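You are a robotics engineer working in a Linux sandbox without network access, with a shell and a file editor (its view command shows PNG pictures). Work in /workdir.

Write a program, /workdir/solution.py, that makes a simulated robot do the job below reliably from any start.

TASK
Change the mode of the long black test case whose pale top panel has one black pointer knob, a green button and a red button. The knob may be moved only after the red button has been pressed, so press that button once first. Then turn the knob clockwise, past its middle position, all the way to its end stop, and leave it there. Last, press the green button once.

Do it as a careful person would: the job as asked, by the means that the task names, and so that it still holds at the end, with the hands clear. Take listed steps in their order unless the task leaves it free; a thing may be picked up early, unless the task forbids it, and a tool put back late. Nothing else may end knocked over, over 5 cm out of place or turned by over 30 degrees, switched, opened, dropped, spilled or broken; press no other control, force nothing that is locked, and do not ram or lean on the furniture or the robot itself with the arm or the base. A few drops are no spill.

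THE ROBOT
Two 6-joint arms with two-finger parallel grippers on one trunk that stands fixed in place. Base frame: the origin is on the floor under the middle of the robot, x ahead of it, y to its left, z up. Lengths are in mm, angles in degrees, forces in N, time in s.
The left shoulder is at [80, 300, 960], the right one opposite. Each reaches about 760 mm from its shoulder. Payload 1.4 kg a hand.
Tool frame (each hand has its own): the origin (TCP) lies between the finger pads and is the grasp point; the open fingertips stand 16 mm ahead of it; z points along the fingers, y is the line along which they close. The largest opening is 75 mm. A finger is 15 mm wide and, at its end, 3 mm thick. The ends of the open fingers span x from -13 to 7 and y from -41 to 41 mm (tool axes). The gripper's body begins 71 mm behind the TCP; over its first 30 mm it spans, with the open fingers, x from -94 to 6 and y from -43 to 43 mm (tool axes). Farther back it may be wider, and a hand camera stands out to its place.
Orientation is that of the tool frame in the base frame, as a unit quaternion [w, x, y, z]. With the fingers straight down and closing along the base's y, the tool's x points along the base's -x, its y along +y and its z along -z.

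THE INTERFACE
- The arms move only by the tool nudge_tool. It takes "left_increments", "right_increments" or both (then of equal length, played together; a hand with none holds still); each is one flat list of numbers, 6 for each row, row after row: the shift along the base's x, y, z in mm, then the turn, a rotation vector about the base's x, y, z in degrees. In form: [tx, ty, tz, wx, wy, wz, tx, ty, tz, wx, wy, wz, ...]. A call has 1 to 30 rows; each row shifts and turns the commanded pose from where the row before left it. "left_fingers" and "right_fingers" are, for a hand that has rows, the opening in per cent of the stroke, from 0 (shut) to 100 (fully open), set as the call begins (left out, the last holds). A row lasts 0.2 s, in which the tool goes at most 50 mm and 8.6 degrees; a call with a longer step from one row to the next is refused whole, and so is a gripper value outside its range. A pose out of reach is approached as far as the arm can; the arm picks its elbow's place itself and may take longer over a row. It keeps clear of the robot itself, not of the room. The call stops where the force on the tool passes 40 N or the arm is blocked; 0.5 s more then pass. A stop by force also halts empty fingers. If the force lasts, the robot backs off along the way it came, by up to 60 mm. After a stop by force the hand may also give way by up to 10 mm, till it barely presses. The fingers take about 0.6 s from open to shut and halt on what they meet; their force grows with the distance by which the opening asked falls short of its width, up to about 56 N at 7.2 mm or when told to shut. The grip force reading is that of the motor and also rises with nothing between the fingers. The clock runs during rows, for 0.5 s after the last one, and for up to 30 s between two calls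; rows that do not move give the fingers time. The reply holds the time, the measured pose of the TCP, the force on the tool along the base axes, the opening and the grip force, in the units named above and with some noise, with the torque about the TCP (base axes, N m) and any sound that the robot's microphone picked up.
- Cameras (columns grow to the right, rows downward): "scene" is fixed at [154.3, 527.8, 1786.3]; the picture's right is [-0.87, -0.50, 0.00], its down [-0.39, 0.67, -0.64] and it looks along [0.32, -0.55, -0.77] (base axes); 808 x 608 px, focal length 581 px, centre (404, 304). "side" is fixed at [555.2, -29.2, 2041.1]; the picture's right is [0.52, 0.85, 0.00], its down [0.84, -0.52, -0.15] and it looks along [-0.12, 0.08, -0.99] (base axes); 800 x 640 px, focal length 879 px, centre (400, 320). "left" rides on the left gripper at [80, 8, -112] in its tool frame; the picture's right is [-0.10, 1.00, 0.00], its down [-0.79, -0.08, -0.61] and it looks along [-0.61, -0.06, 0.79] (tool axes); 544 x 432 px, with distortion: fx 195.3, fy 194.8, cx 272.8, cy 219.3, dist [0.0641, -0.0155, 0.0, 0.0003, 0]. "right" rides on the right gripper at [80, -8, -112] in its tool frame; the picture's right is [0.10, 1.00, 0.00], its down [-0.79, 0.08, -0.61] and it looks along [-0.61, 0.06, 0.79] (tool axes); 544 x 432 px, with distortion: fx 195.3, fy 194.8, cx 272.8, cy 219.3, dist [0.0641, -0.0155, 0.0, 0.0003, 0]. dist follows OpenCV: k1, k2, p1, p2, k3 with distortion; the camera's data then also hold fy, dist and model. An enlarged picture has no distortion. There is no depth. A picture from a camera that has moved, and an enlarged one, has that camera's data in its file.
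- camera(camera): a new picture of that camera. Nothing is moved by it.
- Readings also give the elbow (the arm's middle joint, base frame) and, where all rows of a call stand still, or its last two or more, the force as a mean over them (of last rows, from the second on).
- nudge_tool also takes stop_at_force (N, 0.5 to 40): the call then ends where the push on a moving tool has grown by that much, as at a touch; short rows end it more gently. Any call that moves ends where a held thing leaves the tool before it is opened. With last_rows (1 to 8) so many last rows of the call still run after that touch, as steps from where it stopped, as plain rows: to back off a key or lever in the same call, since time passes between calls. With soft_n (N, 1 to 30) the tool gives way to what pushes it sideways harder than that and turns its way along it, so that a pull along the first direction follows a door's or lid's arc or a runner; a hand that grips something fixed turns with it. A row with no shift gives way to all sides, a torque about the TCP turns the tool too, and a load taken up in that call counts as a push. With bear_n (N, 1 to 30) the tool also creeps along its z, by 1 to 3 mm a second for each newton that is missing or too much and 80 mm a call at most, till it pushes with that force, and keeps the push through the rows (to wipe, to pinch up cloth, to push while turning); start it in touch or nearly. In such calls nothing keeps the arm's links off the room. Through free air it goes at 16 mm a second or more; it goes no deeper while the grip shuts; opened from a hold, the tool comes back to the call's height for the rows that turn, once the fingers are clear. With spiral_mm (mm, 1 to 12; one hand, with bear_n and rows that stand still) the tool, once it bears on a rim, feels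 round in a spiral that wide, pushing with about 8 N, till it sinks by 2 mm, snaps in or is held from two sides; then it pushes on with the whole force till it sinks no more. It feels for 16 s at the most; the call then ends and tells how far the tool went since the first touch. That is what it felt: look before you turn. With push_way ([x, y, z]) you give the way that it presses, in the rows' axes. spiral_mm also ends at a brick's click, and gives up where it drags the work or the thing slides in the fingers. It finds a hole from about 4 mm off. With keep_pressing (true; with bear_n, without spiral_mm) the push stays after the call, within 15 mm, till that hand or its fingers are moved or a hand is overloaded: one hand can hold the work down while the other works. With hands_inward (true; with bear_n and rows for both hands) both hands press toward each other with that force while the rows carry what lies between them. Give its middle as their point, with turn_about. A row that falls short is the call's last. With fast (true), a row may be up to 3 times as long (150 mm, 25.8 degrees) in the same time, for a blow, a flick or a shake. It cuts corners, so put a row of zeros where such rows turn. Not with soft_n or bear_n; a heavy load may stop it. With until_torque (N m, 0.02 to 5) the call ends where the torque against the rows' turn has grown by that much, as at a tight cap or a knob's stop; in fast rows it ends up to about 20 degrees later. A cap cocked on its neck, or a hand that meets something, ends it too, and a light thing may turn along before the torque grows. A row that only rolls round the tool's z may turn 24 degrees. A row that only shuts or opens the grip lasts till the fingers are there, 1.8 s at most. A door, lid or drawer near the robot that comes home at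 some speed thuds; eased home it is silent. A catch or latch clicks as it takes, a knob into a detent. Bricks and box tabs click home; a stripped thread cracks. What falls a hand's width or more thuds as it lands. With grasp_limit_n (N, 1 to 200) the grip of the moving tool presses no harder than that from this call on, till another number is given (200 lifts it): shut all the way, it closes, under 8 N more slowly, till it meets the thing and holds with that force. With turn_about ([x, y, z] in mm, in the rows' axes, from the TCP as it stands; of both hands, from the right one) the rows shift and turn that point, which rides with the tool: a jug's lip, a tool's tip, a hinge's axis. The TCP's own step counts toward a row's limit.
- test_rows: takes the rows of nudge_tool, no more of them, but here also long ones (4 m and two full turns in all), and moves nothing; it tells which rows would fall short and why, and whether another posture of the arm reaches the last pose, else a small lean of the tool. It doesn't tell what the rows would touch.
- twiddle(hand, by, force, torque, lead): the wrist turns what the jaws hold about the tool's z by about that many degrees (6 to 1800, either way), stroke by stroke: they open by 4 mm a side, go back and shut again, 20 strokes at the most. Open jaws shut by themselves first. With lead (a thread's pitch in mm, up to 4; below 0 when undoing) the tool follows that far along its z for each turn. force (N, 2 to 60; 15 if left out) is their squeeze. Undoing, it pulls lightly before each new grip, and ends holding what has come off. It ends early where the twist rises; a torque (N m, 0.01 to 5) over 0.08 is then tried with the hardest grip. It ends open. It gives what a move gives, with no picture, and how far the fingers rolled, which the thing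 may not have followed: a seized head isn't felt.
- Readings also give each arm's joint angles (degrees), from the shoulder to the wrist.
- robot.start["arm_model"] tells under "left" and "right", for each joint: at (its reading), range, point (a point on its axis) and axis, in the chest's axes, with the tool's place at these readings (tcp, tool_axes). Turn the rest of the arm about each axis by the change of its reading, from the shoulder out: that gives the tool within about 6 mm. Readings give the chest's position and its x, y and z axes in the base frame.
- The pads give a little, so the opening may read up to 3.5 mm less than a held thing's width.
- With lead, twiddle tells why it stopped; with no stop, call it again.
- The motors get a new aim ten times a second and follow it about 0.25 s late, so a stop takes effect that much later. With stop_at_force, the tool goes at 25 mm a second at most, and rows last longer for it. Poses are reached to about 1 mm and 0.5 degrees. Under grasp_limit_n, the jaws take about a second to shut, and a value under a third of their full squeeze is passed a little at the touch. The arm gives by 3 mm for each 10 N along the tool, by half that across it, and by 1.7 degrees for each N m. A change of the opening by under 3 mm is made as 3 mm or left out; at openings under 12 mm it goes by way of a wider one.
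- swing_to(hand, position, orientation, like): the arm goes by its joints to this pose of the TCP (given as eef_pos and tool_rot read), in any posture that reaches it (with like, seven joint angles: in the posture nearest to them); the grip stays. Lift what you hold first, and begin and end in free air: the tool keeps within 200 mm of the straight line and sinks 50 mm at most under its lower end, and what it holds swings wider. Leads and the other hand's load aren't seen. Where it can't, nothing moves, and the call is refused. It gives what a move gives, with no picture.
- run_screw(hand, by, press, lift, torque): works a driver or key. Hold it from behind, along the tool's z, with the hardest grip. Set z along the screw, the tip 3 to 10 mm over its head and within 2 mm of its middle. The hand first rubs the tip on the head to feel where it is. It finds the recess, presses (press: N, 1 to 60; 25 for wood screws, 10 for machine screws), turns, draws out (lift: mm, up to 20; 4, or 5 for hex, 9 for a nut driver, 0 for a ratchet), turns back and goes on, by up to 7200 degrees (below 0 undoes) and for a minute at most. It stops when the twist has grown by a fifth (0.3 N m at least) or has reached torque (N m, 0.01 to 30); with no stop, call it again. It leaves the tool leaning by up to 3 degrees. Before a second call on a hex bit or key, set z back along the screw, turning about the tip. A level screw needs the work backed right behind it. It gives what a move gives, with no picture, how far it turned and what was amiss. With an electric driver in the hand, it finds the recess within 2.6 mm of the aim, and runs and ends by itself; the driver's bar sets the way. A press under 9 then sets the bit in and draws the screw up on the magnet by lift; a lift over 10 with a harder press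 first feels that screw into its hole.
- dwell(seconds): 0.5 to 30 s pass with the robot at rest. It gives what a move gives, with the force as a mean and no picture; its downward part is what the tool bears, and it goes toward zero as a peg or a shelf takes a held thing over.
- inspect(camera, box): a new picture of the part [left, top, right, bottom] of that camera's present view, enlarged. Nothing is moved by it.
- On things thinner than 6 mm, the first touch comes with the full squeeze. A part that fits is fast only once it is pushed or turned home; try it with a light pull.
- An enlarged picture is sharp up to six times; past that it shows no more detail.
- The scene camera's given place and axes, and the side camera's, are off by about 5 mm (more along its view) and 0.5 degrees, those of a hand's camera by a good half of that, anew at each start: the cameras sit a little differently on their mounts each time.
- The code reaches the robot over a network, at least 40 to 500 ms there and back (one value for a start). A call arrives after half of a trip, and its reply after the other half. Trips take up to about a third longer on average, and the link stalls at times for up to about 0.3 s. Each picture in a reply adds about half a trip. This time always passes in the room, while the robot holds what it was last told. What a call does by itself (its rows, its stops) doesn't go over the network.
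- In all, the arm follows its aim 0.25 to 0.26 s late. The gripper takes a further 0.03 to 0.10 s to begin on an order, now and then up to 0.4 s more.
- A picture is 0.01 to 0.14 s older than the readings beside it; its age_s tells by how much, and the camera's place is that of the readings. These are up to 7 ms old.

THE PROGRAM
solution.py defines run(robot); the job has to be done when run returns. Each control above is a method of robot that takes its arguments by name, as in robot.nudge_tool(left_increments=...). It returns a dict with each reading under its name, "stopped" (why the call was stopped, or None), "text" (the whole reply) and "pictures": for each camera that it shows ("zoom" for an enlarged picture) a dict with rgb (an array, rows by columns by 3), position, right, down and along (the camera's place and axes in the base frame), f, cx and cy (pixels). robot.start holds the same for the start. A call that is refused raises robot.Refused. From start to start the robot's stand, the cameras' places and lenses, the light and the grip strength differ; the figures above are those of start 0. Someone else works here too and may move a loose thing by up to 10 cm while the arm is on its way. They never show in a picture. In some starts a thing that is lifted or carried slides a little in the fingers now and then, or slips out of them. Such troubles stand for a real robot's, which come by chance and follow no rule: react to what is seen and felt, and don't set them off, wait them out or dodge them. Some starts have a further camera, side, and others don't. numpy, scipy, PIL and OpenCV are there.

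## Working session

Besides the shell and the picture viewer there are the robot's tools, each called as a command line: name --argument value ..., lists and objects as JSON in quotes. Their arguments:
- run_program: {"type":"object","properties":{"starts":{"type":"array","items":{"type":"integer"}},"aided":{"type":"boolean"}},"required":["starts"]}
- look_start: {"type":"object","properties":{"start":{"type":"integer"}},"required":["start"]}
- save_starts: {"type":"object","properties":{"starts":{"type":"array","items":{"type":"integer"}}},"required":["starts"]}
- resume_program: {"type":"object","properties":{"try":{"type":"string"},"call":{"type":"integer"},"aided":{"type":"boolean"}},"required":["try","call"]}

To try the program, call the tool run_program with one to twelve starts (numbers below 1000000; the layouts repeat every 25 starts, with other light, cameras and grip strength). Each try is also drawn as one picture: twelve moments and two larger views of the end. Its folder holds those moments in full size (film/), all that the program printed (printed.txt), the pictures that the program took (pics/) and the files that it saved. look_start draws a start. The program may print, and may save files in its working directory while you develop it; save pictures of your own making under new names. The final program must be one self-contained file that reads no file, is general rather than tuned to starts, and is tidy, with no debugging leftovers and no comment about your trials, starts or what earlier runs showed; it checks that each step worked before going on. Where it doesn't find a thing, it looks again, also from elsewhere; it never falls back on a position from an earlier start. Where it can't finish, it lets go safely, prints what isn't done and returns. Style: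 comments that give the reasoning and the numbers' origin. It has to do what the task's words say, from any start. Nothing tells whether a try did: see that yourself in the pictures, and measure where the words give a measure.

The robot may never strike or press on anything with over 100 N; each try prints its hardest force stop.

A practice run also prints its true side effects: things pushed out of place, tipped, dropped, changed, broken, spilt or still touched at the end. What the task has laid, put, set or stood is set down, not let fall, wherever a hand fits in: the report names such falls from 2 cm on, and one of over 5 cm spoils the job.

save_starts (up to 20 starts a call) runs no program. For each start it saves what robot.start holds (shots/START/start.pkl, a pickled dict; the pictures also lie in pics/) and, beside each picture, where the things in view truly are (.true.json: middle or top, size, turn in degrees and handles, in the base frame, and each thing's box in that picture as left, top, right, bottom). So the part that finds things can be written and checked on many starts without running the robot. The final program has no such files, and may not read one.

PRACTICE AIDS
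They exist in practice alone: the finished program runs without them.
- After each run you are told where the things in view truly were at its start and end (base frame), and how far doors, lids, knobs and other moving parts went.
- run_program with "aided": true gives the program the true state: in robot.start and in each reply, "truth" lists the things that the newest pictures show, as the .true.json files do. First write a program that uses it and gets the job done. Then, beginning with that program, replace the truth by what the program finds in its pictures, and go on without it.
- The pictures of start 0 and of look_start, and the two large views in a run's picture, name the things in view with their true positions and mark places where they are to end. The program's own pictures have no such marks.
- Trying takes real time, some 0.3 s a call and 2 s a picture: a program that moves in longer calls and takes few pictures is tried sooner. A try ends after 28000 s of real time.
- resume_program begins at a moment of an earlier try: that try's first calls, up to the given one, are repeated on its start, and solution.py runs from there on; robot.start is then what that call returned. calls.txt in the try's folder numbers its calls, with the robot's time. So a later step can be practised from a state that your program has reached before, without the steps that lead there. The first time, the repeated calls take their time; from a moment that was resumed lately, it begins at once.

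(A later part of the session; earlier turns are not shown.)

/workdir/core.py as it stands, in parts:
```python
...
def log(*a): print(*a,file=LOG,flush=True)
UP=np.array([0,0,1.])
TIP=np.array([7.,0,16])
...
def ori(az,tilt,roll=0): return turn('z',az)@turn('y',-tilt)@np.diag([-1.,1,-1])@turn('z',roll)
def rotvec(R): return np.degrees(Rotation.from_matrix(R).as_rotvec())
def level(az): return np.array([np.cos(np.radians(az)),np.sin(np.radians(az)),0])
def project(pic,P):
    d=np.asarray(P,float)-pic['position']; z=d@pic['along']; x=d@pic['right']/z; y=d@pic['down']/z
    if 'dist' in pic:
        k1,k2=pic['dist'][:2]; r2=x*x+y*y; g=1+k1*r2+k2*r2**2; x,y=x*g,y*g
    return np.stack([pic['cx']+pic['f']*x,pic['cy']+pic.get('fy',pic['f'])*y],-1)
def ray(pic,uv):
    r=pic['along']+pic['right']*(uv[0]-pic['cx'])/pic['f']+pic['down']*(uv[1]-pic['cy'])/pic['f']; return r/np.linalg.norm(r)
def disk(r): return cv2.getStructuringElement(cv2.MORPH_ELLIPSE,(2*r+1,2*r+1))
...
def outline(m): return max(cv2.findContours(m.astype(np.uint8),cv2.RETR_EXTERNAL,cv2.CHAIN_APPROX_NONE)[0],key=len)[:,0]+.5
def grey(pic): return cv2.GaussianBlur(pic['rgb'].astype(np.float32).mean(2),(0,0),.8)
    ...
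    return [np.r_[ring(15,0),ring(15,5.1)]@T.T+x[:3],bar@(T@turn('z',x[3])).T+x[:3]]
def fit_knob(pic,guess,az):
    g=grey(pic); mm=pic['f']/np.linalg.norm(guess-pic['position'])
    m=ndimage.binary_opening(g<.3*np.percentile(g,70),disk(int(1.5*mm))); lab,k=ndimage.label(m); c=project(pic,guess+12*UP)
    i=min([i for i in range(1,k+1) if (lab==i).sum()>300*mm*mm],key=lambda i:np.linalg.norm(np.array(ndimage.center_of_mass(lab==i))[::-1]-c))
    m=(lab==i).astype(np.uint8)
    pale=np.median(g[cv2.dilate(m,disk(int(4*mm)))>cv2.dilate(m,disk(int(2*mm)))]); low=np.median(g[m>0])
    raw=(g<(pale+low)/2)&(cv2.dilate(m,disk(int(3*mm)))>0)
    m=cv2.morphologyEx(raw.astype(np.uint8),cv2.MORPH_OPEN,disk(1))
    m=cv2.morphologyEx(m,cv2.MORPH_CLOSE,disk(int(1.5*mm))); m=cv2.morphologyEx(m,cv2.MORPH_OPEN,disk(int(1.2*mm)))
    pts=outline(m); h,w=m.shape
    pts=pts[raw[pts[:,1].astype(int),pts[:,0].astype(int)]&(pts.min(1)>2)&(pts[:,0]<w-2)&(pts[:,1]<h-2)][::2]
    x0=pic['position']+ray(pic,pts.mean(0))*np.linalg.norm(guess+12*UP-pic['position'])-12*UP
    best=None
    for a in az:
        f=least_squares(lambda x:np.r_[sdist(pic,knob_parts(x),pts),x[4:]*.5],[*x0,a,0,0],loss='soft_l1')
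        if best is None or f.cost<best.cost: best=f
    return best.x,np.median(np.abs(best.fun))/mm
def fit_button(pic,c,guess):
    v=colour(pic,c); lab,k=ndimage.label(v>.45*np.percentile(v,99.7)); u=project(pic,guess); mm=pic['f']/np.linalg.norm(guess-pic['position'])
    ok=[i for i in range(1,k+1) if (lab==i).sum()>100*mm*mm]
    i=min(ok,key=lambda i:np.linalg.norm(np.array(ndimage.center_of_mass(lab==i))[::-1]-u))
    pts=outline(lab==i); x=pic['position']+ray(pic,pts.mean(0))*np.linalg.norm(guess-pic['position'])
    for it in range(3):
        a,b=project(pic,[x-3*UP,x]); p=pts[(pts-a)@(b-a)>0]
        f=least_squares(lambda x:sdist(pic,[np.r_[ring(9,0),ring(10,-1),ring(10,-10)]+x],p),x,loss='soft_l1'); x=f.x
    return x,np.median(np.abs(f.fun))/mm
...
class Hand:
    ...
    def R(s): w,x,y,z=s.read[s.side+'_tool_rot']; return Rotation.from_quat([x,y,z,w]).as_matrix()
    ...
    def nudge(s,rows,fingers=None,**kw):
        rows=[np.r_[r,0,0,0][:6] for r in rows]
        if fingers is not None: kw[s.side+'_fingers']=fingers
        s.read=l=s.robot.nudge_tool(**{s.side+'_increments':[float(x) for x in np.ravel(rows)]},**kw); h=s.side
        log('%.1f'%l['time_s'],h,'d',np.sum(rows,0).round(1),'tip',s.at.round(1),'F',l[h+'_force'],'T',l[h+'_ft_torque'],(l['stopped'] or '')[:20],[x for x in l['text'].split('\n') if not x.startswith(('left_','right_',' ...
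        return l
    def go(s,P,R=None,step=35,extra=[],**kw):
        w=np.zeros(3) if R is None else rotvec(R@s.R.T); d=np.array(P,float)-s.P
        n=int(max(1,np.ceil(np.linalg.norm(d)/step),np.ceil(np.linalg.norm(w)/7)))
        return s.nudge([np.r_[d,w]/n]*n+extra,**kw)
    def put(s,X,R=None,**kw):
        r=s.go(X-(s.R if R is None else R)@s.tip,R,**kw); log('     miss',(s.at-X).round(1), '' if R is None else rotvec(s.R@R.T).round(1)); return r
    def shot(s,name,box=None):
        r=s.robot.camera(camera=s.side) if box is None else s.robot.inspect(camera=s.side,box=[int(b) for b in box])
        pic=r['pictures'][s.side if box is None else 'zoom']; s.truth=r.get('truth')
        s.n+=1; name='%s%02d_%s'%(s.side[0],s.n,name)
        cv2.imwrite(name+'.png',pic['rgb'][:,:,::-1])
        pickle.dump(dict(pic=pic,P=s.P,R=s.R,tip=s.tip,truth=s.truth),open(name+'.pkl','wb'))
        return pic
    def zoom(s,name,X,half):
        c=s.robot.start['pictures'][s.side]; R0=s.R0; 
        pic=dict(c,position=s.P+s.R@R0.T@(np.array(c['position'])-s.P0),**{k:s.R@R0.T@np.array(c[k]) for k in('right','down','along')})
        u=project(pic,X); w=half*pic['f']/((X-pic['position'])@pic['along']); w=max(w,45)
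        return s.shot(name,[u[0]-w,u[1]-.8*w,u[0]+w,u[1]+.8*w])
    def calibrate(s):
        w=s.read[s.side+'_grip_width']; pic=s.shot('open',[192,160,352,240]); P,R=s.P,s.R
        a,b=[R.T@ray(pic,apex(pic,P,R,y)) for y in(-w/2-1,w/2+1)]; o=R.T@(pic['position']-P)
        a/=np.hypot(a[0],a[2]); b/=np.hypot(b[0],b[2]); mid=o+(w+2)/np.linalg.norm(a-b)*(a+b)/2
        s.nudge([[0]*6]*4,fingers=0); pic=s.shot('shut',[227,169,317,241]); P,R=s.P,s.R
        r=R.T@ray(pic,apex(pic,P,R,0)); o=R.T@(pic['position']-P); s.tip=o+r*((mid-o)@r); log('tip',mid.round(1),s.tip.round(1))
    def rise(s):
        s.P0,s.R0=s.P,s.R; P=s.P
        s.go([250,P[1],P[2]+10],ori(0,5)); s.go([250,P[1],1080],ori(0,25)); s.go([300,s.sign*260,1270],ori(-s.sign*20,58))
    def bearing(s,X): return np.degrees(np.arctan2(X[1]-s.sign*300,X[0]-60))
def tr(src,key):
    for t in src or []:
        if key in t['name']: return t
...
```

run_program --starts '[0,1,2,3]' --aided true

```text
start 0: the program ran to its end; ended at 35 s after 39 calls; force stops 0; side effects: none; picture: runs/007_start0/film.png
truly, at the start (base frame, mm): loop injection set stop button middle [580.0, -80.0, 1097.0], slid to -0.0 (shut 0.0, open 3.0); loop injection set mode dial middle [590.0, 120.0, 1101.0], turned to 0.0 degrees (shut 0.0, open 100.0); loop injection set start button middle [580.0, -20.0, 1097.0], slid to -0.0 (shut 0.0, open 3.0); data card stand middle [400.0, -350.0, 944.0], turned -90.0 degrees; mica test capacitor middle [430.0, -650.0, 901.0], turned -90.0 degrees; mica test capacitor middle [500.0, -650.0, 901.0], turned -90.0 degrees; far console wide bay left door middle [369.0, 279.0, 470.0], turned to 0.0 degrees (shut 0.0, open 105.0)
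truly, at the end (base frame, mm): loop injection set stop button middle [580.0, -80.0, 1097.0], slid to -0.0 (shut 0.0, open 3.0); loop injection set mode dial middle [590.0, 120.0, 1101.0], turned to 0.0 degrees (shut 0.0, open 100.0); loop injection set start button middle [580.0, -20.0, 1097.0], slid to -0.0 (shut 0.0, open 3.0); loop injection set middle [670.0, -80.0, 1007.0], turned -90.0 degrees; loop injection set power switch middle [765.0, -360.0, 1104.0], turned to -0.0 degrees (shut 0.0, open 50.0); data card stand middle [400.0, -350.0, 944.0], turned -90.0 degrees; far console wide bay left door middle [369.0, 279.0, 470.0], turned to 0.0 degrees (shut 0.0, open 105.0)
truly, parts that move: loop injection set stop button slides from 0 (shut) to 3 (open) mm: -0 at the start, -0 to 3 on the way, -0 at the end; loop injection set mode dial turns from 0 (shut) to 100 (open) degrees: 0 at the start, 0 to 0 on the way, 0 at the end; loop injection set start button slides from 0 (shut) to 3 (open) mm: -0 at the start, -0 to -0 on the way, -0 at the end; far console wide bay left door turns from 0 (shut) to 105 (open) degrees: 0 at the start, 0 to 0 on the way, 0 at the end; loop injection set power switch turns from 0 (shut) to 50 (open) degrees: -0 at the start, -0 to -0 on the way, -0 at the end

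start 1: the program ran to its end; ended at 38 s after 39 calls; force stops 0; side effects: none; picture: runs/007_start1/film.png
truly, at the start (base frame, mm): loop injection set stop button middle [530.0, -30.0, 1097.0], slid to -0.0 (shut 0.0, open 3.0); loop injection set mode dial middle [540.0, 170.0, 1101.0], turned to 0.0 degrees (shut 0.0, open 100.0); loop injection set start button middle [530.0, 30.0, 1097.0], slid to -0.0 (shut 0.0, open 3.0); data card stand middle [350.0, -300.0, 944.0], turned -90.0 degrees; mica test capacitor middle [380.0, -600.0, 901.0], turned -90.0 degrees; mica test capacitor middle [450.0, -600.0, 901.0], turned -90.0 degrees; flight case lid middle [600.0, -550.0, 1110.0], turned -180.0 degrees
truly, at the end (base frame, mm): loop injection set stop button middle [530.0, -30.0, 1097.0], slid to -0.0 (shut 0.0, open 3.0); loop injection set mode dial middle [540.0, 170.0, 1101.0], turned to 0.0 degrees (shut 0.0, open 100.0); loop injection set start button middle [530.0, 30.0, 1097.0], slid to -0.0 (shut 0.0, open 3.0); loop injection set middle [620.0, -30.0, 1007.0], turned -90.0 degrees; loop injection set power switch middle [715.0, -310.0, 1104.0], turned to -0.0 degrees (shut 0.0, open 50.0); data card stand middle [350.0, -300.0, 944.0], turned -90.0 degrees
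truly, parts that move: loop injection set stop button slides from 0 (shut) to 3 (open) mm: -0 at the start, -0 to 1.7 on the way, -0 at the end; loop injection set mode dial turns from 0 (shut) to 100 (open) degrees: 0 at the start, 0 to 0 on the way, 0 at the end; loop injection set start button slides from 0 (shut) to 3 (open) mm: -0 at the start, -0 to -0 on the way, -0 at the end; loop injection set power switch turns from 0 (shut) to 50 (open) degrees: -0 at the start, -0 to -0 on the way, -0 at the end

start 2: the program ran to its end; ended at 54 s after 39 calls; force stops 0; side effects: none; picture: runs/007_start2/film.png
truly, at the start (base frame, mm): loop injection set stop button middle [530.0, -80.0, 1097.0], slid to -0.0 (shut 0.0, open 3.0); loop injection set mode dial middle [540.0, 120.0, 1101.0], turned to 0.0 degrees (shut 0.0, open 100.0); loop injection set start button middle [530.0, -20.0, 1097.0], slid to -0.0 (shut 0.0, open 3.0); data card stand middle [350.0, -350.0, 944.0], turned -90.0 degrees; mica test capacitor middle [380.0, -650.0, 901.0], turned -90.0 degrees; flight case lid middle [600.0, -600.0, 1110.0], turned -180.0 degrees
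truly, at the end (base frame, mm): loop injection set stop button middle [530.0, -80.0, 1097.0], slid to -0.0 (shut 0.0, open 3.0); loop injection set mode dial middle [540.0, 120.0, 1101.0], turned to 0.0 degrees (shut 0.0, open 100.0); loop injection set start button middle [530.0, -20.0, 1097.0], slid to -0.0 (shut 0.0, open 3.0); loop injection set middle [620.0, -80.0, 1007.0], turned -90.0 degrees; data card stand middle [350.0, -350.0, 944.0], turned -90.0 degrees
truly, parts that move: loop injection set stop button slides from 0 (shut) to 3 (open) mm: -0 at the start, -0 to 2.9 on the way, -0 at the end; loop injection set mode dial turns from 0 (shut) to 100 (open) degrees: 0 at the start, 0 to 0 on the way, 0 at the end; loop injection set start button slides from 0 (shut) to 3 (open) mm: -0 at the start, -0 to -0 on the way, -0 at the end

start 3: the program ran to its end; ended at 39 s after 39 calls; force stops 0; side effects: none; picture: runs/007_start3/film.png
truly, at the start (base frame, mm): loop injection set stop button middle [580.0, -80.0, 1097.0], slid to -0.0 (shut 0.0, open 3.0); loop injection set mode dial middle [590.0, 120.0, 1101.0], turned to 0.0 degrees (shut 0.0, open 100.0); loop injection set start button middle [580.0, -20.0, 1097.0], slid to -0.0 (shut 0.0, open 3.0); data card stand middle [400.0, -350.0, 944.0], turned -90.0 degrees; mica test capacitor middle [430.0, -650.0, 901.0], turned -90.0 degrees; mica test capacitor middle [500.0, -650.0, 901.0], turned -90.0 degrees; far console wide bay left door middle [369.0, 279.0, 470.0], turned to 0.0 degrees (shut 0.0, open 105.0)
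truly, at the end (base frame, mm): loop injection set stop button middle [580.0, -80.0, 1097.0], slid to -0.0 (shut 0.0, open 3.0); loop injection set mode dial middle [590.0, 120.0, 1101.0], turned to 0.0 degrees (shut 0.0, open 100.0); loop injection set start button middle [580.0, -20.0, 1097.0], slid to -0.0 (shut 0.0, open 3.0); loop injection set middle [670.0, -80.0, 1007.0], turned -90.0 degrees; loop injection set power switch middle [765.0, -360.0, 1104.0], turned to -0.0 degrees (shut 0.0, open 50.0); data card stand middle [400.0, -350.0, 944.0], turned -90.0 degrees; far console wide bay left door middle [369.0, 279.0, 470.0], turned to 0.0 degrees (shut 0.0, open 105.0)
truly, parts that move: loop injection set stop button slides from 0 (shut) to 3 (open) mm: -0 at the start, -0 to 3 on the way, -0 at the end; loop injection set mode dial turns from 0 (shut) to 100 (open) degrees: 0 at the start, 0 to 0 on the way, 0 at the end; loop injection set start button slides from 0 (shut) to 3 (open) mm: -0 at the start, -0 to -0 on the way, -0 at the end; far console wide bay left door turns from 0 (shut) to 105 (open) degrees: 0 at the start, 0 to 0 on the way, 0 at the end; loop injection set power switch turns from 0 (shut) to 50 (open) degrees: -0 at the start, -0 to -0 on the way, -0 at the end
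```

```bash
cd /workdir && for s in 0 1 2 3; do echo == $s; tail -n +14 runs/007_start$s/log.txt | sed 's/right d \[[^]]*\]//' | awk '/^[0-9]/{printf "\n"} {printf "%s ",$0}' | cut -c1-200; done
```

```text
== 0

14.7  tip [ 581.6  -80.  1127.1] F [6.3, 3.5, 5.0] T [-0.03, 0.11, -0.05]  []      miss [ 1.7  0.1 -7.4]  red [ 577.9  -76.9 1119.3] 0.4460956757326699 
15.8  tip [ 579.1  -83.4 1128.8] F [4.9, 2.4, 2.3] T [-0.02, 0.04, -0.03]  []      miss [ 1.4  0.2 -1.1]  
17.2  tip [ 578.7  -83.7 1125.9] F [4.7, 2.3, 3.1] T [-0.04, 0.06, -0.09]  []     [ 0.8 -6.8  6.6] [-0.8  0.9 -0.3] -0.0 
18.7  tip [ 577.8  -83.8 1124. ] F [5.3, 3.7, 3.5] T [-0.06, 0.07, -0.1]  []     [-0.1 -6.9  4.7] [-0.9  0.8 -0.4] -0.0 
20.1  tip [ 578.6  -83.6 1123.8] F [4.4, 3.5, 3.8] T [-0.02, 0.08, -0.08]  []     [ 0.6 -6.7  4.5] [-0.6  0.5 -0.3] -0.0 
21.6  tip [ 579.5  -83.  1123.7] F [5.2, 2.3, 4.7] T [-0.02, 0.09, -0.08]  []     [ 1.6 -6.2  4.4] [-0.3 -0.  -0.4] -0.0 
23.1  tip [ 579.9  -82.8 1123. ] F [5.1, 4.4, 4.6] T [-0.01, 0.12, -0.06]  []     [ 2.  -5.9  3.7] [-0.2 -0.5 -0.3] 0.6 
24.6  tip [ 580.5  -82.4 1122.8] F [4.1, 3.6, 3.4] T [-0.04, 0.08, -0.06]  []     [ 2.5 -5.5  3.5] [-0.  -1.  -0.3] 0.7 
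26.0  tip [ 580.5  -82.3 1122.4] F [3.4, 2.6, 3.6] T [-0.02, 0.08, -0.06]  []     [ 2.6 -5.5  3.1] [ 0.2 -1.4 -0.3] 1.1 
27.5  tip [ 581.6  -81.8 1122.1] F [4.1, 2.2, 4.6] T [-0.02, 0.07, -0.09]  []     [ 3.6 -5.   2.8] [ 0.3 -1.9 -0.3] 1.4 
29.0  tip [ 581.6  -81.8 1121.3] F [3.4, 2.9, 4.5] T [0.01, 0.07, -0.03]  ['heard: click']     [ 3.7 -4.9  2. ] [ 0.5 -2.  -0.2] 1.9 
30.5  tip [ 581.7  -81.8 1120.8] F [3.6, 2.3, 4.8] T [0.03, 0.12, -0.04]  []     [ 3.7 -4.9  1.5] [ 0.6 -2.4 -0.3] 2.4 
31.9  tip [ 582.   -81.6 1120.4] F [2.9, 3.0, 5.5] T [0.03, 0.08, -0.04]  []     [ 4.1 -4.7  1.2] [ 0.7 -2.8 -0.2] 2.7 
33.4  tip [ 583.1  -80.7 1120.2] F [3.4, 2.6, 4.1] T [0.01, 0.04, -0.03]  []     [ 5.1 -3.8  0.9] [ 1.  -3.4 -0.1] 3.0 
35.3  tip [ 549.7 -101.2 1167.6] F [-1.1, 0.3, -3.0] T [0.0, -0.09, -0.05]  [] 
== 1

15.3  tip [ 537.   -29.9 1126.6] F [6.4, 4.4, 4.8] T [-0.03, 0.08, -0.04]  []      miss [ 4.7  2.  -4.5]  red [ 531.   -25.1 1113.7] 0.0593375627407726 
16.5  tip [ 532.3  -31.7 1123.6] F [5.6, 2.7, 4.3] T [-0.04, 0.03, 0.0]  []      miss [ 1.  -0.1 -0.7]  
17.9  tip [ 531.8  -32.1 1120.4] F [2.7, 2.1, 2.0] T [-0.04, 0.03, 0.01]  []     [ 0.8 -6.9  6.7] [-0.4  0.5  0.1] -0.0 
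19.5  tip [ 532.9  -30.8 1119.7] F [5.1, 3.1, 3.8] T [0.0, -0.01, 0.01]  []     [ 1.8 -5.7  6. ] [-0.1  0.1  0. ] -0.0 
21.1  tip [ 532.7  -31.1 1119.5] F [4.8, 2.9, 3.5] T [0.02, 0.07, 0.0]  []     [ 1.7 -6.   5.8] [-0.  -0.2  0.1] -0.0 
22.7  tip [ 533.5  -29.9 1119.5] F [4.6, 3.3, 4.3] T [-0.04, 0.0, 0.0]  []     [ 2.5 -4.8  5.8] [ 0.4 -0.8  0. ] -0.0 
24.3  tip [ 534.4  -29.7 1119.4] F [3.9, 2.4, 3.7] T [0.01, 0.02, -0.02]  []     [ 3.4 -4.6  5.7] [ 0.6 -1.2  0. ] -0.0 
25.9  tip [ 534.5  -29.5 1119.2] F [3.7, 3.2, 3.1] T [0.02, 0.04, -0.03]  []     [ 3.5 -4.4  5.5] [ 0.9 -1.6  0. ] 0.1 
27.6  tip [ 534.5  -29.5 1118.4] F [5.7, 2.9, 4.4] T [-0.03, 0.03, 0.02]  []     [ 3.5 -4.4  4.7] [ 1.1 -1.9  0.1] 0.5 
29.2  tip [ 535.   -29.  1118.1] F [3.9, 2.9, 4.6] T [0.01, 0.06, 0.02]  []     [ 3.9 -3.9  4.4] [ 1.3 -2.3  0.1] 0.7 
30.8  tip [ 535.7  -29.1 1117.7] F [4.0, 2.5, 5.0] T [0.04, 0.11, 0.0]  []     [ 4.7 -4.   4. ] [ 1.5 -2.7  0.2] 1.2 
32.4  tip [ 536.4  -28.7 1117.9] F [3.2, 1.1, 4.9] T [0.03, 0.01, -0.01]  []     [ 5.4 -3.6  4.2] [ 1.8 -3.3  0.1] 1.1 
33.9  tip [ 536.6  -28.7 1117.2] F [3.6, 1.6, 6.1] T [0.04, 0.08, -0.01]  []     [ 5.6 -3.6  3.5] [ 1.8 -3.5  0.3] 1.5 
35.5  tip [ 537.2  -27.8 1116.7] F [2.5, 0.2, 5.1] T [0.03, 0.05, -0.01]  ['heard: click']     [ 6.2 -2.7  3. ] [ 2.2 -3.9  0.1] 1.7 
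37.4  tip [ 504.1  -48.9 1158. ] F [1.0, 0.4, -1.1] T [0.03, -0.05, 0.11]  [] 
== 2

20.3  tip [ 537.9  -81.3 1111.7] F [5.0, 3.5, 4.3] T [-0.04, 0.04, -0.05]  []      miss [  4.    3.8 -10.9]  red [ 533.   -80.  1105.3] 0.7211148064320544 
22.6  tip [ 534.6  -86.8 1118.1] F [3.6, 1.9, 2.4] T [0.04, -0.02, -0.02]  []      miss [ 1.6 -0.1  2.1]  
24.3  tip [ 532.9  -88.4 1112.4] F [2.7, 3.0, 2.8] T [-0.02, 0.03, -0.06]  []     [-0.1 -8.4  7. ] [-0.4  0.1  0.1] -0.0 
26.8  tip [ 533.9  -88.1 1111.3] F [4.0, 2.5, 2.5] T [-0.01, 0.05, -0.04]  []     [ 0.9 -8.1  6. ] [-0.2 -0.3  0.1] -0.0 
29.2  tip [ 534.   -88.1 1111.2] F [4.4, 2.2, 2.7] T [-0.01, -0.02, -0.04]  []     [ 0.9 -8.1  5.9] [-0.  -0.6  0. ] -0.0 
31.6  tip [ 534.8  -87.9 1111. ] F [2.8, 2.9, 4.6] T [-0.01, 0.03, -0.04]  []     [ 1.8 -7.9  5.7] [ 0.2 -1.2 -0. ] 0.0 
34.1  tip [ 535.6  -87.2 1110.7] F [4.0, 2.5, 3.1] T [-0.02, 0.04, -0.06]  []     [ 2.6 -7.2  5.4] [ 0.4 -1.7  0.1] 0.5 
36.5  tip [ 535.1  -87.3 1109.7] F [3.8, 1.3, 4.3] T [0.05, 0.09, -0.02]  []     [ 2.1 -7.3  4.3] [ 0.5 -1.9  0.1] 1.2 
38.9  tip [ 536.3  -86.9 1109.5] F [3.0, 2.4, 4.6] T [0.02, 0.05, -0.06]  []     [ 3.3 -6.8  4.1] [ 0.7 -2.4  0.2] 1.2 
41.4  tip [ 536.5  -86.8 1109.3] F [2.9, 1.2, 3.8] T [-0.01, 0.03, -0.05]  []     [ 3.5 -6.8  3.9] [ 1.  -2.8  0.2] 1.3 
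43.8  tip [ 537.   -86.2 1108.3] F [1.5, 1.3, 4.0] T [-0.04, 0.02, -0.02]  ['heard: click']     [ 3.9 -6.2  3. ] [ 1.1 -3.2  0.2] 2.0 
46.2  tip [ 537.8  -85.8 1107.9] F [3.1, 2.9, 4.9] T [0.01, 0.11, 0.0]  []     [ 4.8 -5.8  2.6] [ 1.2 -3.5  0.2] 2.4 
48.6  tip [ 538.4  -85.3 1107.5] F [1.5, 2.6, 5.4] T [0.01, 0.06, 0.05]  []     [ 5.3 -5.3  2.2] [ 1.4 -4.   0.3] 2.7 
51.1  tip [ 538.8  -85.5 1107.1] F [1.4, 2.3, 4.7] T [-0.03, 0.08, -0.03]  []     [ 5.8 -5.5  1.8] [ 1.5 -4.4  0.3] 2.9 
53.9  tip [ 502.5 -105.8 1148.5] F [-0.7, 0.8, -4.5] T [0.0, -0.12, -0.03]  [] 
== 3

15.1  tip [ 583.4  -86.1 1100.7] F [0.7, 1.0, 1.7] T [0.01, 0.08, -0.1]  []      miss [-0.7  0.4  4.2]  red [ 584.8  -79.6 1079.2] 0.10119970879604057 
16.6  tip [ 586.5  -86.5 1087.8] F [4.0, 2.7, 3.6] T [-0.01, 0.06, -0.05]  []      miss [ 2.  -0.1 -2. ]  
18.0  tip [ 588.   -85.9 1087.2] F [4.6, 2.2, 3.3] T [-0.01, 0.05, -0.05]  []     [ 3.3 -6.3  8. ] [-0.3 -0.5  0.3] -0.0 
19.7  tip [ 588.1  -85.5 1086.6] F [5.5, 2.9, 5.5] T [-0.03, 0.11, -0.04]  []     [ 3.3 -5.9  7.4] [-0.2 -1.   0.3] 0.5 
21.3  tip [ 588.9  -85.  1086.2] F [4.6, 1.6, 4.2] T [-0.01, 0.04, -0.03]  []     [ 4.1 -5.3  7. ] [ 0.2 -1.5  0.2] 0.6 
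23.0  tip [ 589.7  -85.  1085.7] F [4.2, 2.4, 3.0] T [-0.01, 0.03, -0.07]  []     [ 4.9 -5.3  6.5] [ 0.1 -1.7  0.2] 1.2 
24.7  tip [ 590.1  -84.5 1085.3] F [3.1, 2.0, 3.7] T [0.03, 0.04, 0.0]  []     [ 5.3 -4.9  6.2] [ 0.4 -2.1  0.3] 1.5 
26.4  tip [ 590.6  -84.3 1084.4] F [4.8, 2.0, 3.2] T [0.0, 0.1, -0.01]  ['heard: click']     [ 5.8 -4.7  5.2] [ 0.5 -2.4  0.2] 2.2 
28.0  tip [ 591.4  -84.4 1084.2] F [4.2, 3.3, 3.3] T [0.01, 0.01, -0.03]  []     [ 6.7 -4.7  5. ] [ 0.6 -2.8  0.3] 2.0 
29.7  tip [ 591.5  -83.9 1083.3] F [4.2, 2.2, 4.3] T [-0.01, 0.02, -0.02]  []     [ 6.7 -4.3  4.1] [ 0.8 -3.2  0.3] 2.8 
31.4  tip [ 592.7  -83.4 1083. ] F [3.2, 2.3, 4.6] T [0.03, 0.03, 0.0]  []     [ 7.9 -3.8  3.8] [ 1.  -3.6  0.2] 3.0 
33.0  tip [ 593.6  -83.  1082.8] F [4.5, 1.9, 4.6] T [0.01, 0.04, -0.04]  []     [ 8.8 -3.4  3.6] [ 1.2 -4.1  0.4] 3.0 
34.7  tip [ 595.1  -82.4 1082.3] F [3.2, 2.8, 4.0] T [0.02, 0.04, -0.08]  []     [10.3 -2.8  3.1] [ 1.4 -4.8  0.4] 3.0 
36.4  tip [ 595.6  -82.1 1081.9] F [4.4, 2.2, 4.4] T [0.06, -0.06, -0.04]  []     [10.8 -2.5  2.7] [ 1.5 -5.1  0.4] 3.0 
38.5  tip [ 558.4 -103.1 1118.3] F [-0.7, -0.4, -2.7] T [-0.01, -0.1, 0.02]  ['heard: click'] 
```

```bash
cd /workdir && python - <<'E'
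s=open('core.py').read()
s=s.replace("def fit_knob(pic,guess,az):\n    g=grey(pic); mm=pic['f']/np.linalg.norm(guess-pic['position'])\n    m=ndimage.binary_opening(g<.3*np.percentile(g,70),disk(int(1.5*mm)))",
"""def finger_mask(pic,P,R,tip,margin=1.5):
    m=np.zeros(pic['rgb'].shape[:2],np.uint8)
    cuts=[(16,1.8),(-13,7),(-30,14),(-45,25)]
    for a,b in zip(cuts,cuts[1:]):
        pts=np.array([(x,s*w,z) for z,w in(a,b) for s in(-1,1) for x in(-4,7)])+tip-TIP
        cv2.fillConvexPoly(m,cv2.convexHull(project(pic,pts@R.T+P).astype(np.int32)),1)
    return cv2.dilate(m,disk(int(margin*pic['f']/147)))>0
def fit_knob(pic,guess,az):
    g=grey(pic); mm=pic['f']/np.linalg.norm(guess-pic['position']); fm=pic['finger']
    m=ndimage.binary_opening((g<.3*np.percentile(g,70))&~fm,disk(int(1.5*mm)))""")
s=s.replace("raw=(g<(pale+low)/2)&(cv2.dilate(m,disk(int(3*mm)))>0)","raw=(g<(pale+low)/2)&(cv2.dilate(m,disk(int(3*mm)))>0)&~fm")
s=s.replace("pts=pts[raw[pts[:,1]","raw&=cv2.dilate(fm.astype(np.uint8),disk(3))==0\n    pts=pts[raw[pts[:,1]")
s=s.replace("pts=outline(lab==i); x=pic['position']+ray(pic,pts.mean(0))","pts=outline(lab==i); pts=pts[~pic['finger'][pts[:,1].astype(int),pts[:,0].astype(int)]]; x=pic['position']+ray(pic,pts.mean(0))")
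s=s.replace("s.truth=r.get('truth')","s.truth=r.get('truth'); pic['finger']=finger_mask(pic,s.P,s.R,s.tip)")
open('core.py','w').write(s)
E
cat > body.py <<'E'
def press(h,name,X):
    az=h.bearing(X)+10; R=ori(az,50,-85); fw=level(az)
    h.put(X-120*fw+100*UP,R)
    h.put(X-35*fw+60*UP,R)
    X,e=fit_button(h.zoom(name,X+10*UP,55),name,X); log(name,X.round(1),e)
    off=R@[5.5,0,0]-3*fw
    for z in(42,30,20):
        h.put(X+off+z*UP,R if z>40 else None,step=10)
        X,e=fit_button(h.zoom(name,X,40),name,X); log(name,X.round(1),e)
    a=X+off+6*UP-h.at; b=-50*(UP+.3*fw)
    h.nudge([a/3]*3+[b/5]*5+[[0,0,0]]*3+[-b/3]*3+[15*UP]*2)
    h.zoom(name,X,40)
    h.put(X-120*fw+90*UP)
def run(robot):
    T=robot.start['truth']; red=np.array(tr(T,'stop')['handles'][0]); K=np.array(tr(T,'dial')['pivot'])
    h=Hand(robot,'right'); h.rise(); h.calibrate(); press(h,'red',red)
    h.go([300,-260,1250],ori(20,55))
    h=Hand(robot,'left'); h.rise(); h.calibrate()
    az=h.bearing(K)-8; R=ori(az,50,-85); fw=level(az)
    h.put(K-130*fw+[0,20,120],R)
    h.put(K+[-30,25,70],R)
    x,e=fit_knob(h.zoom('k',K+20*UP,60),K,[50]); log('knob',x.round(1),e); K=x[:3]
    u,n=level(x[3]),level(x[3]+90)
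    for back,z in((22,45),(20,32),(16,20),(11,16)):
        h.put(K+11*u+back*n+z*UP,R if z>40 else None,step=10)
        x,e=fit_knob(h.zoom('k',K+12*UP,45),K,[x[3]]); log('knob',x.round(1),e); K=x[:3]
    for i in range(14):
        h.nudge([1.5*level(-42)]*2+[[0,0,0]]*2)
        x,e=fit_knob(h.zoom('s',K+12*UP,45),K,[x[3]]); log('   ',(h.at-K).round(1),rotvec(h.R@R.T).round(1),tr(h.truth,'dial')['now'],np.r_[x[:3]-K,x[3]].round(1),round(e,2))
    h.nudge([-8*level(-42)]*4+[[-5,3,12]]*4)
    h.zoom('e',K+12*UP,45); log(tr(h.truth,'dial')['now'])
E
cat core.py body.py > solution.py
```

```text
(no output)
```

run_program --starts '[0,1,2]' --aided true

```text
start 0: the program ran to its end; ended at 65 s after 66 calls; force stops 0; side effects: none; picture: runs/008_start0/film.png
truly, at the start (base frame, mm): loop injection set stop button middle [580.0, -80.0, 1097.0], slid to -0.0 (shut 0.0, open 3.0); loop injection set mode dial middle [590.0, 120.0, 1101.0], turned to 0.0 degrees (shut 0.0, open 100.0); loop injection set start button middle [580.0, -20.0, 1097.0], slid to -0.0 (shut 0.0, open 3.0); data card stand middle [400.0, -350.0, 944.0], turned -90.0 degrees; mica test capacitor middle [430.0, -650.0, 901.0], turned -90.0 degrees; mica test capacitor middle [500.0, -650.0, 901.0], turned -90.0 degrees; far console wide bay left door middle [369.0, 279.0, 470.0], turned to 0.0 degrees (shut 0.0, open 105.0)
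truly, at the end (base frame, mm): loop injection set stop button middle [580.0, -80.0, 1097.0], slid to -0.0 (shut 0.0, open 3.0); loop injection set mode dial middle [590.0, 120.0, 1101.0], turned to -0.0 degrees (shut 0.0, open 100.0); loop injection set start button middle [580.0, -20.0, 1097.0], slid to -0.0 (shut 0.0, open 3.0); loop injection set middle [670.0, -80.0, 1007.0], turned -90.0 degrees; data card stand middle [400.0, -350.0, 944.0], turned -90.0 degrees
truly, parts that move: loop injection set stop button slides from 0 (shut) to 3 (open) mm: -0 at the start, -0 to -0 on the way, -0 at the end; loop injection set mode dial turns from 0 (shut) to 100 (open) degrees: 0 at the start, 0 to 4.5 on the way, -0 at the end; loop injection set start button slides from 0 (shut) to 3 (open) mm: -0 at the start, -0 to -0 on the way, -0 at the end; far console wide bay left door turns from 0 (shut) to 105 (open) degrees: 0 at the start, 0 to 0 on the way, 0 at the end; loop injection set power switch turns from 0 (shut) to 50 (open) degrees: -0 at the start, -0 to -0 on the way, -0 at the end

start 1: the program ran to its end; ended at 68 s after 66 calls; force stops 0; side effects: none; picture: runs/008_start1/film.png
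truly, at the start (base frame, mm): loop injection set stop button middle [530.0, -30.0, 1097.0], slid to -0.0 (shut 0.0, open 3.0); loop injection set mode dial middle [540.0, 170.0, 1101.0], turned to 0.0 degrees (shut 0.0, open 100.0); loop injection set start button middle [530.0, 30.0, 1097.0], slid to -0.0 (shut 0.0, open 3.0); data card stand middle [350.0, -300.0, 944.0], turned -90.0 degrees; mica test capacitor middle [380.0, -600.0, 901.0], turned -90.0 degrees; mica test capacitor middle [450.0, -600.0, 901.0], turned -90.0 degrees; flight case lid middle [600.0, -550.0, 1110.0], turned -180.0 degrees
truly, at the end (base frame, mm): loop injection set stop button middle [530.0, -30.0, 1097.0], slid to -0.0 (shut 0.0, open 3.0); loop injection set mode dial middle [540.0, 170.0, 1101.0], turned to -0.0 degrees (shut 0.0, open 100.0); loop injection set start button middle [530.0, 30.0, 1097.0], slid to -0.0 (shut 0.0, open 3.0); data card stand middle [350.0, -300.0, 944.0], turned -90.0 degrees; loop injection set middle [620.0, -30.0, 1007.0], turned -90.0 degrees; flight case lid middle [600.0, -550.0, 1110.0], turned -180.0 degrees; loop injection set power switch middle [715.0, -310.0, 1104.0], turned to -0.0 degrees (shut 0.0, open 50.0)
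truly, parts that move: loop injection set stop button slides from 0 (shut) to 3 (open) mm: -0 at the start, -0 to -0 on the way, -0 at the end; loop injection set mode dial turns from 0 (shut) to 100 (open) degrees: 0 at the start, 0 to 7 on the way, -0 at the end; loop injection set start button slides from 0 (shut) to 3 (open) mm: -0 at the start, -0 to -0 on the way, -0 at the end; loop injection set power switch turns from 0 (shut) to 50 (open) degrees: -0 at the start, -0 to -0 on the way, -0 at the end

start 2: the program ran to its end; ended at 95 s after 66 calls; force stops 0; side effects: none; picture: runs/008_start2/film.png
truly, at the start (base frame, mm): loop injection set stop button middle [530.0, -80.0, 1097.0], slid to -0.0 (shut 0.0, open 3.0); loop injection set mode dial middle [540.0, 120.0, 1101.0], turned to 0.0 degrees (shut 0.0, open 100.0); loop injection set start button middle [530.0, -20.0, 1097.0], slid to -0.0 (shut 0.0, open 3.0); data card stand middle [350.0, -350.0, 944.0], turned -90.0 degrees; mica test capacitor middle [380.0, -650.0, 901.0], turned -90.0 degrees; flight case lid middle [600.0, -600.0, 1110.0], turned -180.0 degrees
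truly, at the end (base frame, mm): loop injection set stop button middle [530.0, -80.0, 1097.0], slid to -0.0 (shut 0.0, open 3.0); loop injection set mode dial middle [540.0, 120.0, 1101.0], turned to -0.0 degrees (shut 0.0, open 100.0); loop injection set start button middle [530.0, -20.0, 1097.0], slid to -0.0 (shut 0.0, open 3.0); loop injection set middle [620.0, -80.0, 1007.0], turned -90.0 degrees; data card stand middle [350.0, -350.0, 944.0], turned -90.0 degrees
truly, parts that move: loop injection set stop button slides from 0 (shut) to 3 (open) mm: -0 at the start, -0 to -0 on the way, -0 at the end; loop injection set mode dial turns from 0 (shut) to 100 (open) degrees: 0 at the start, 0 to 0.2 on the way, -0 at the end; loop injection set start button slides from 0 (shut) to 3 (open) mm: -0 at the start, -0 to -0 on the way, -0 at the end
```

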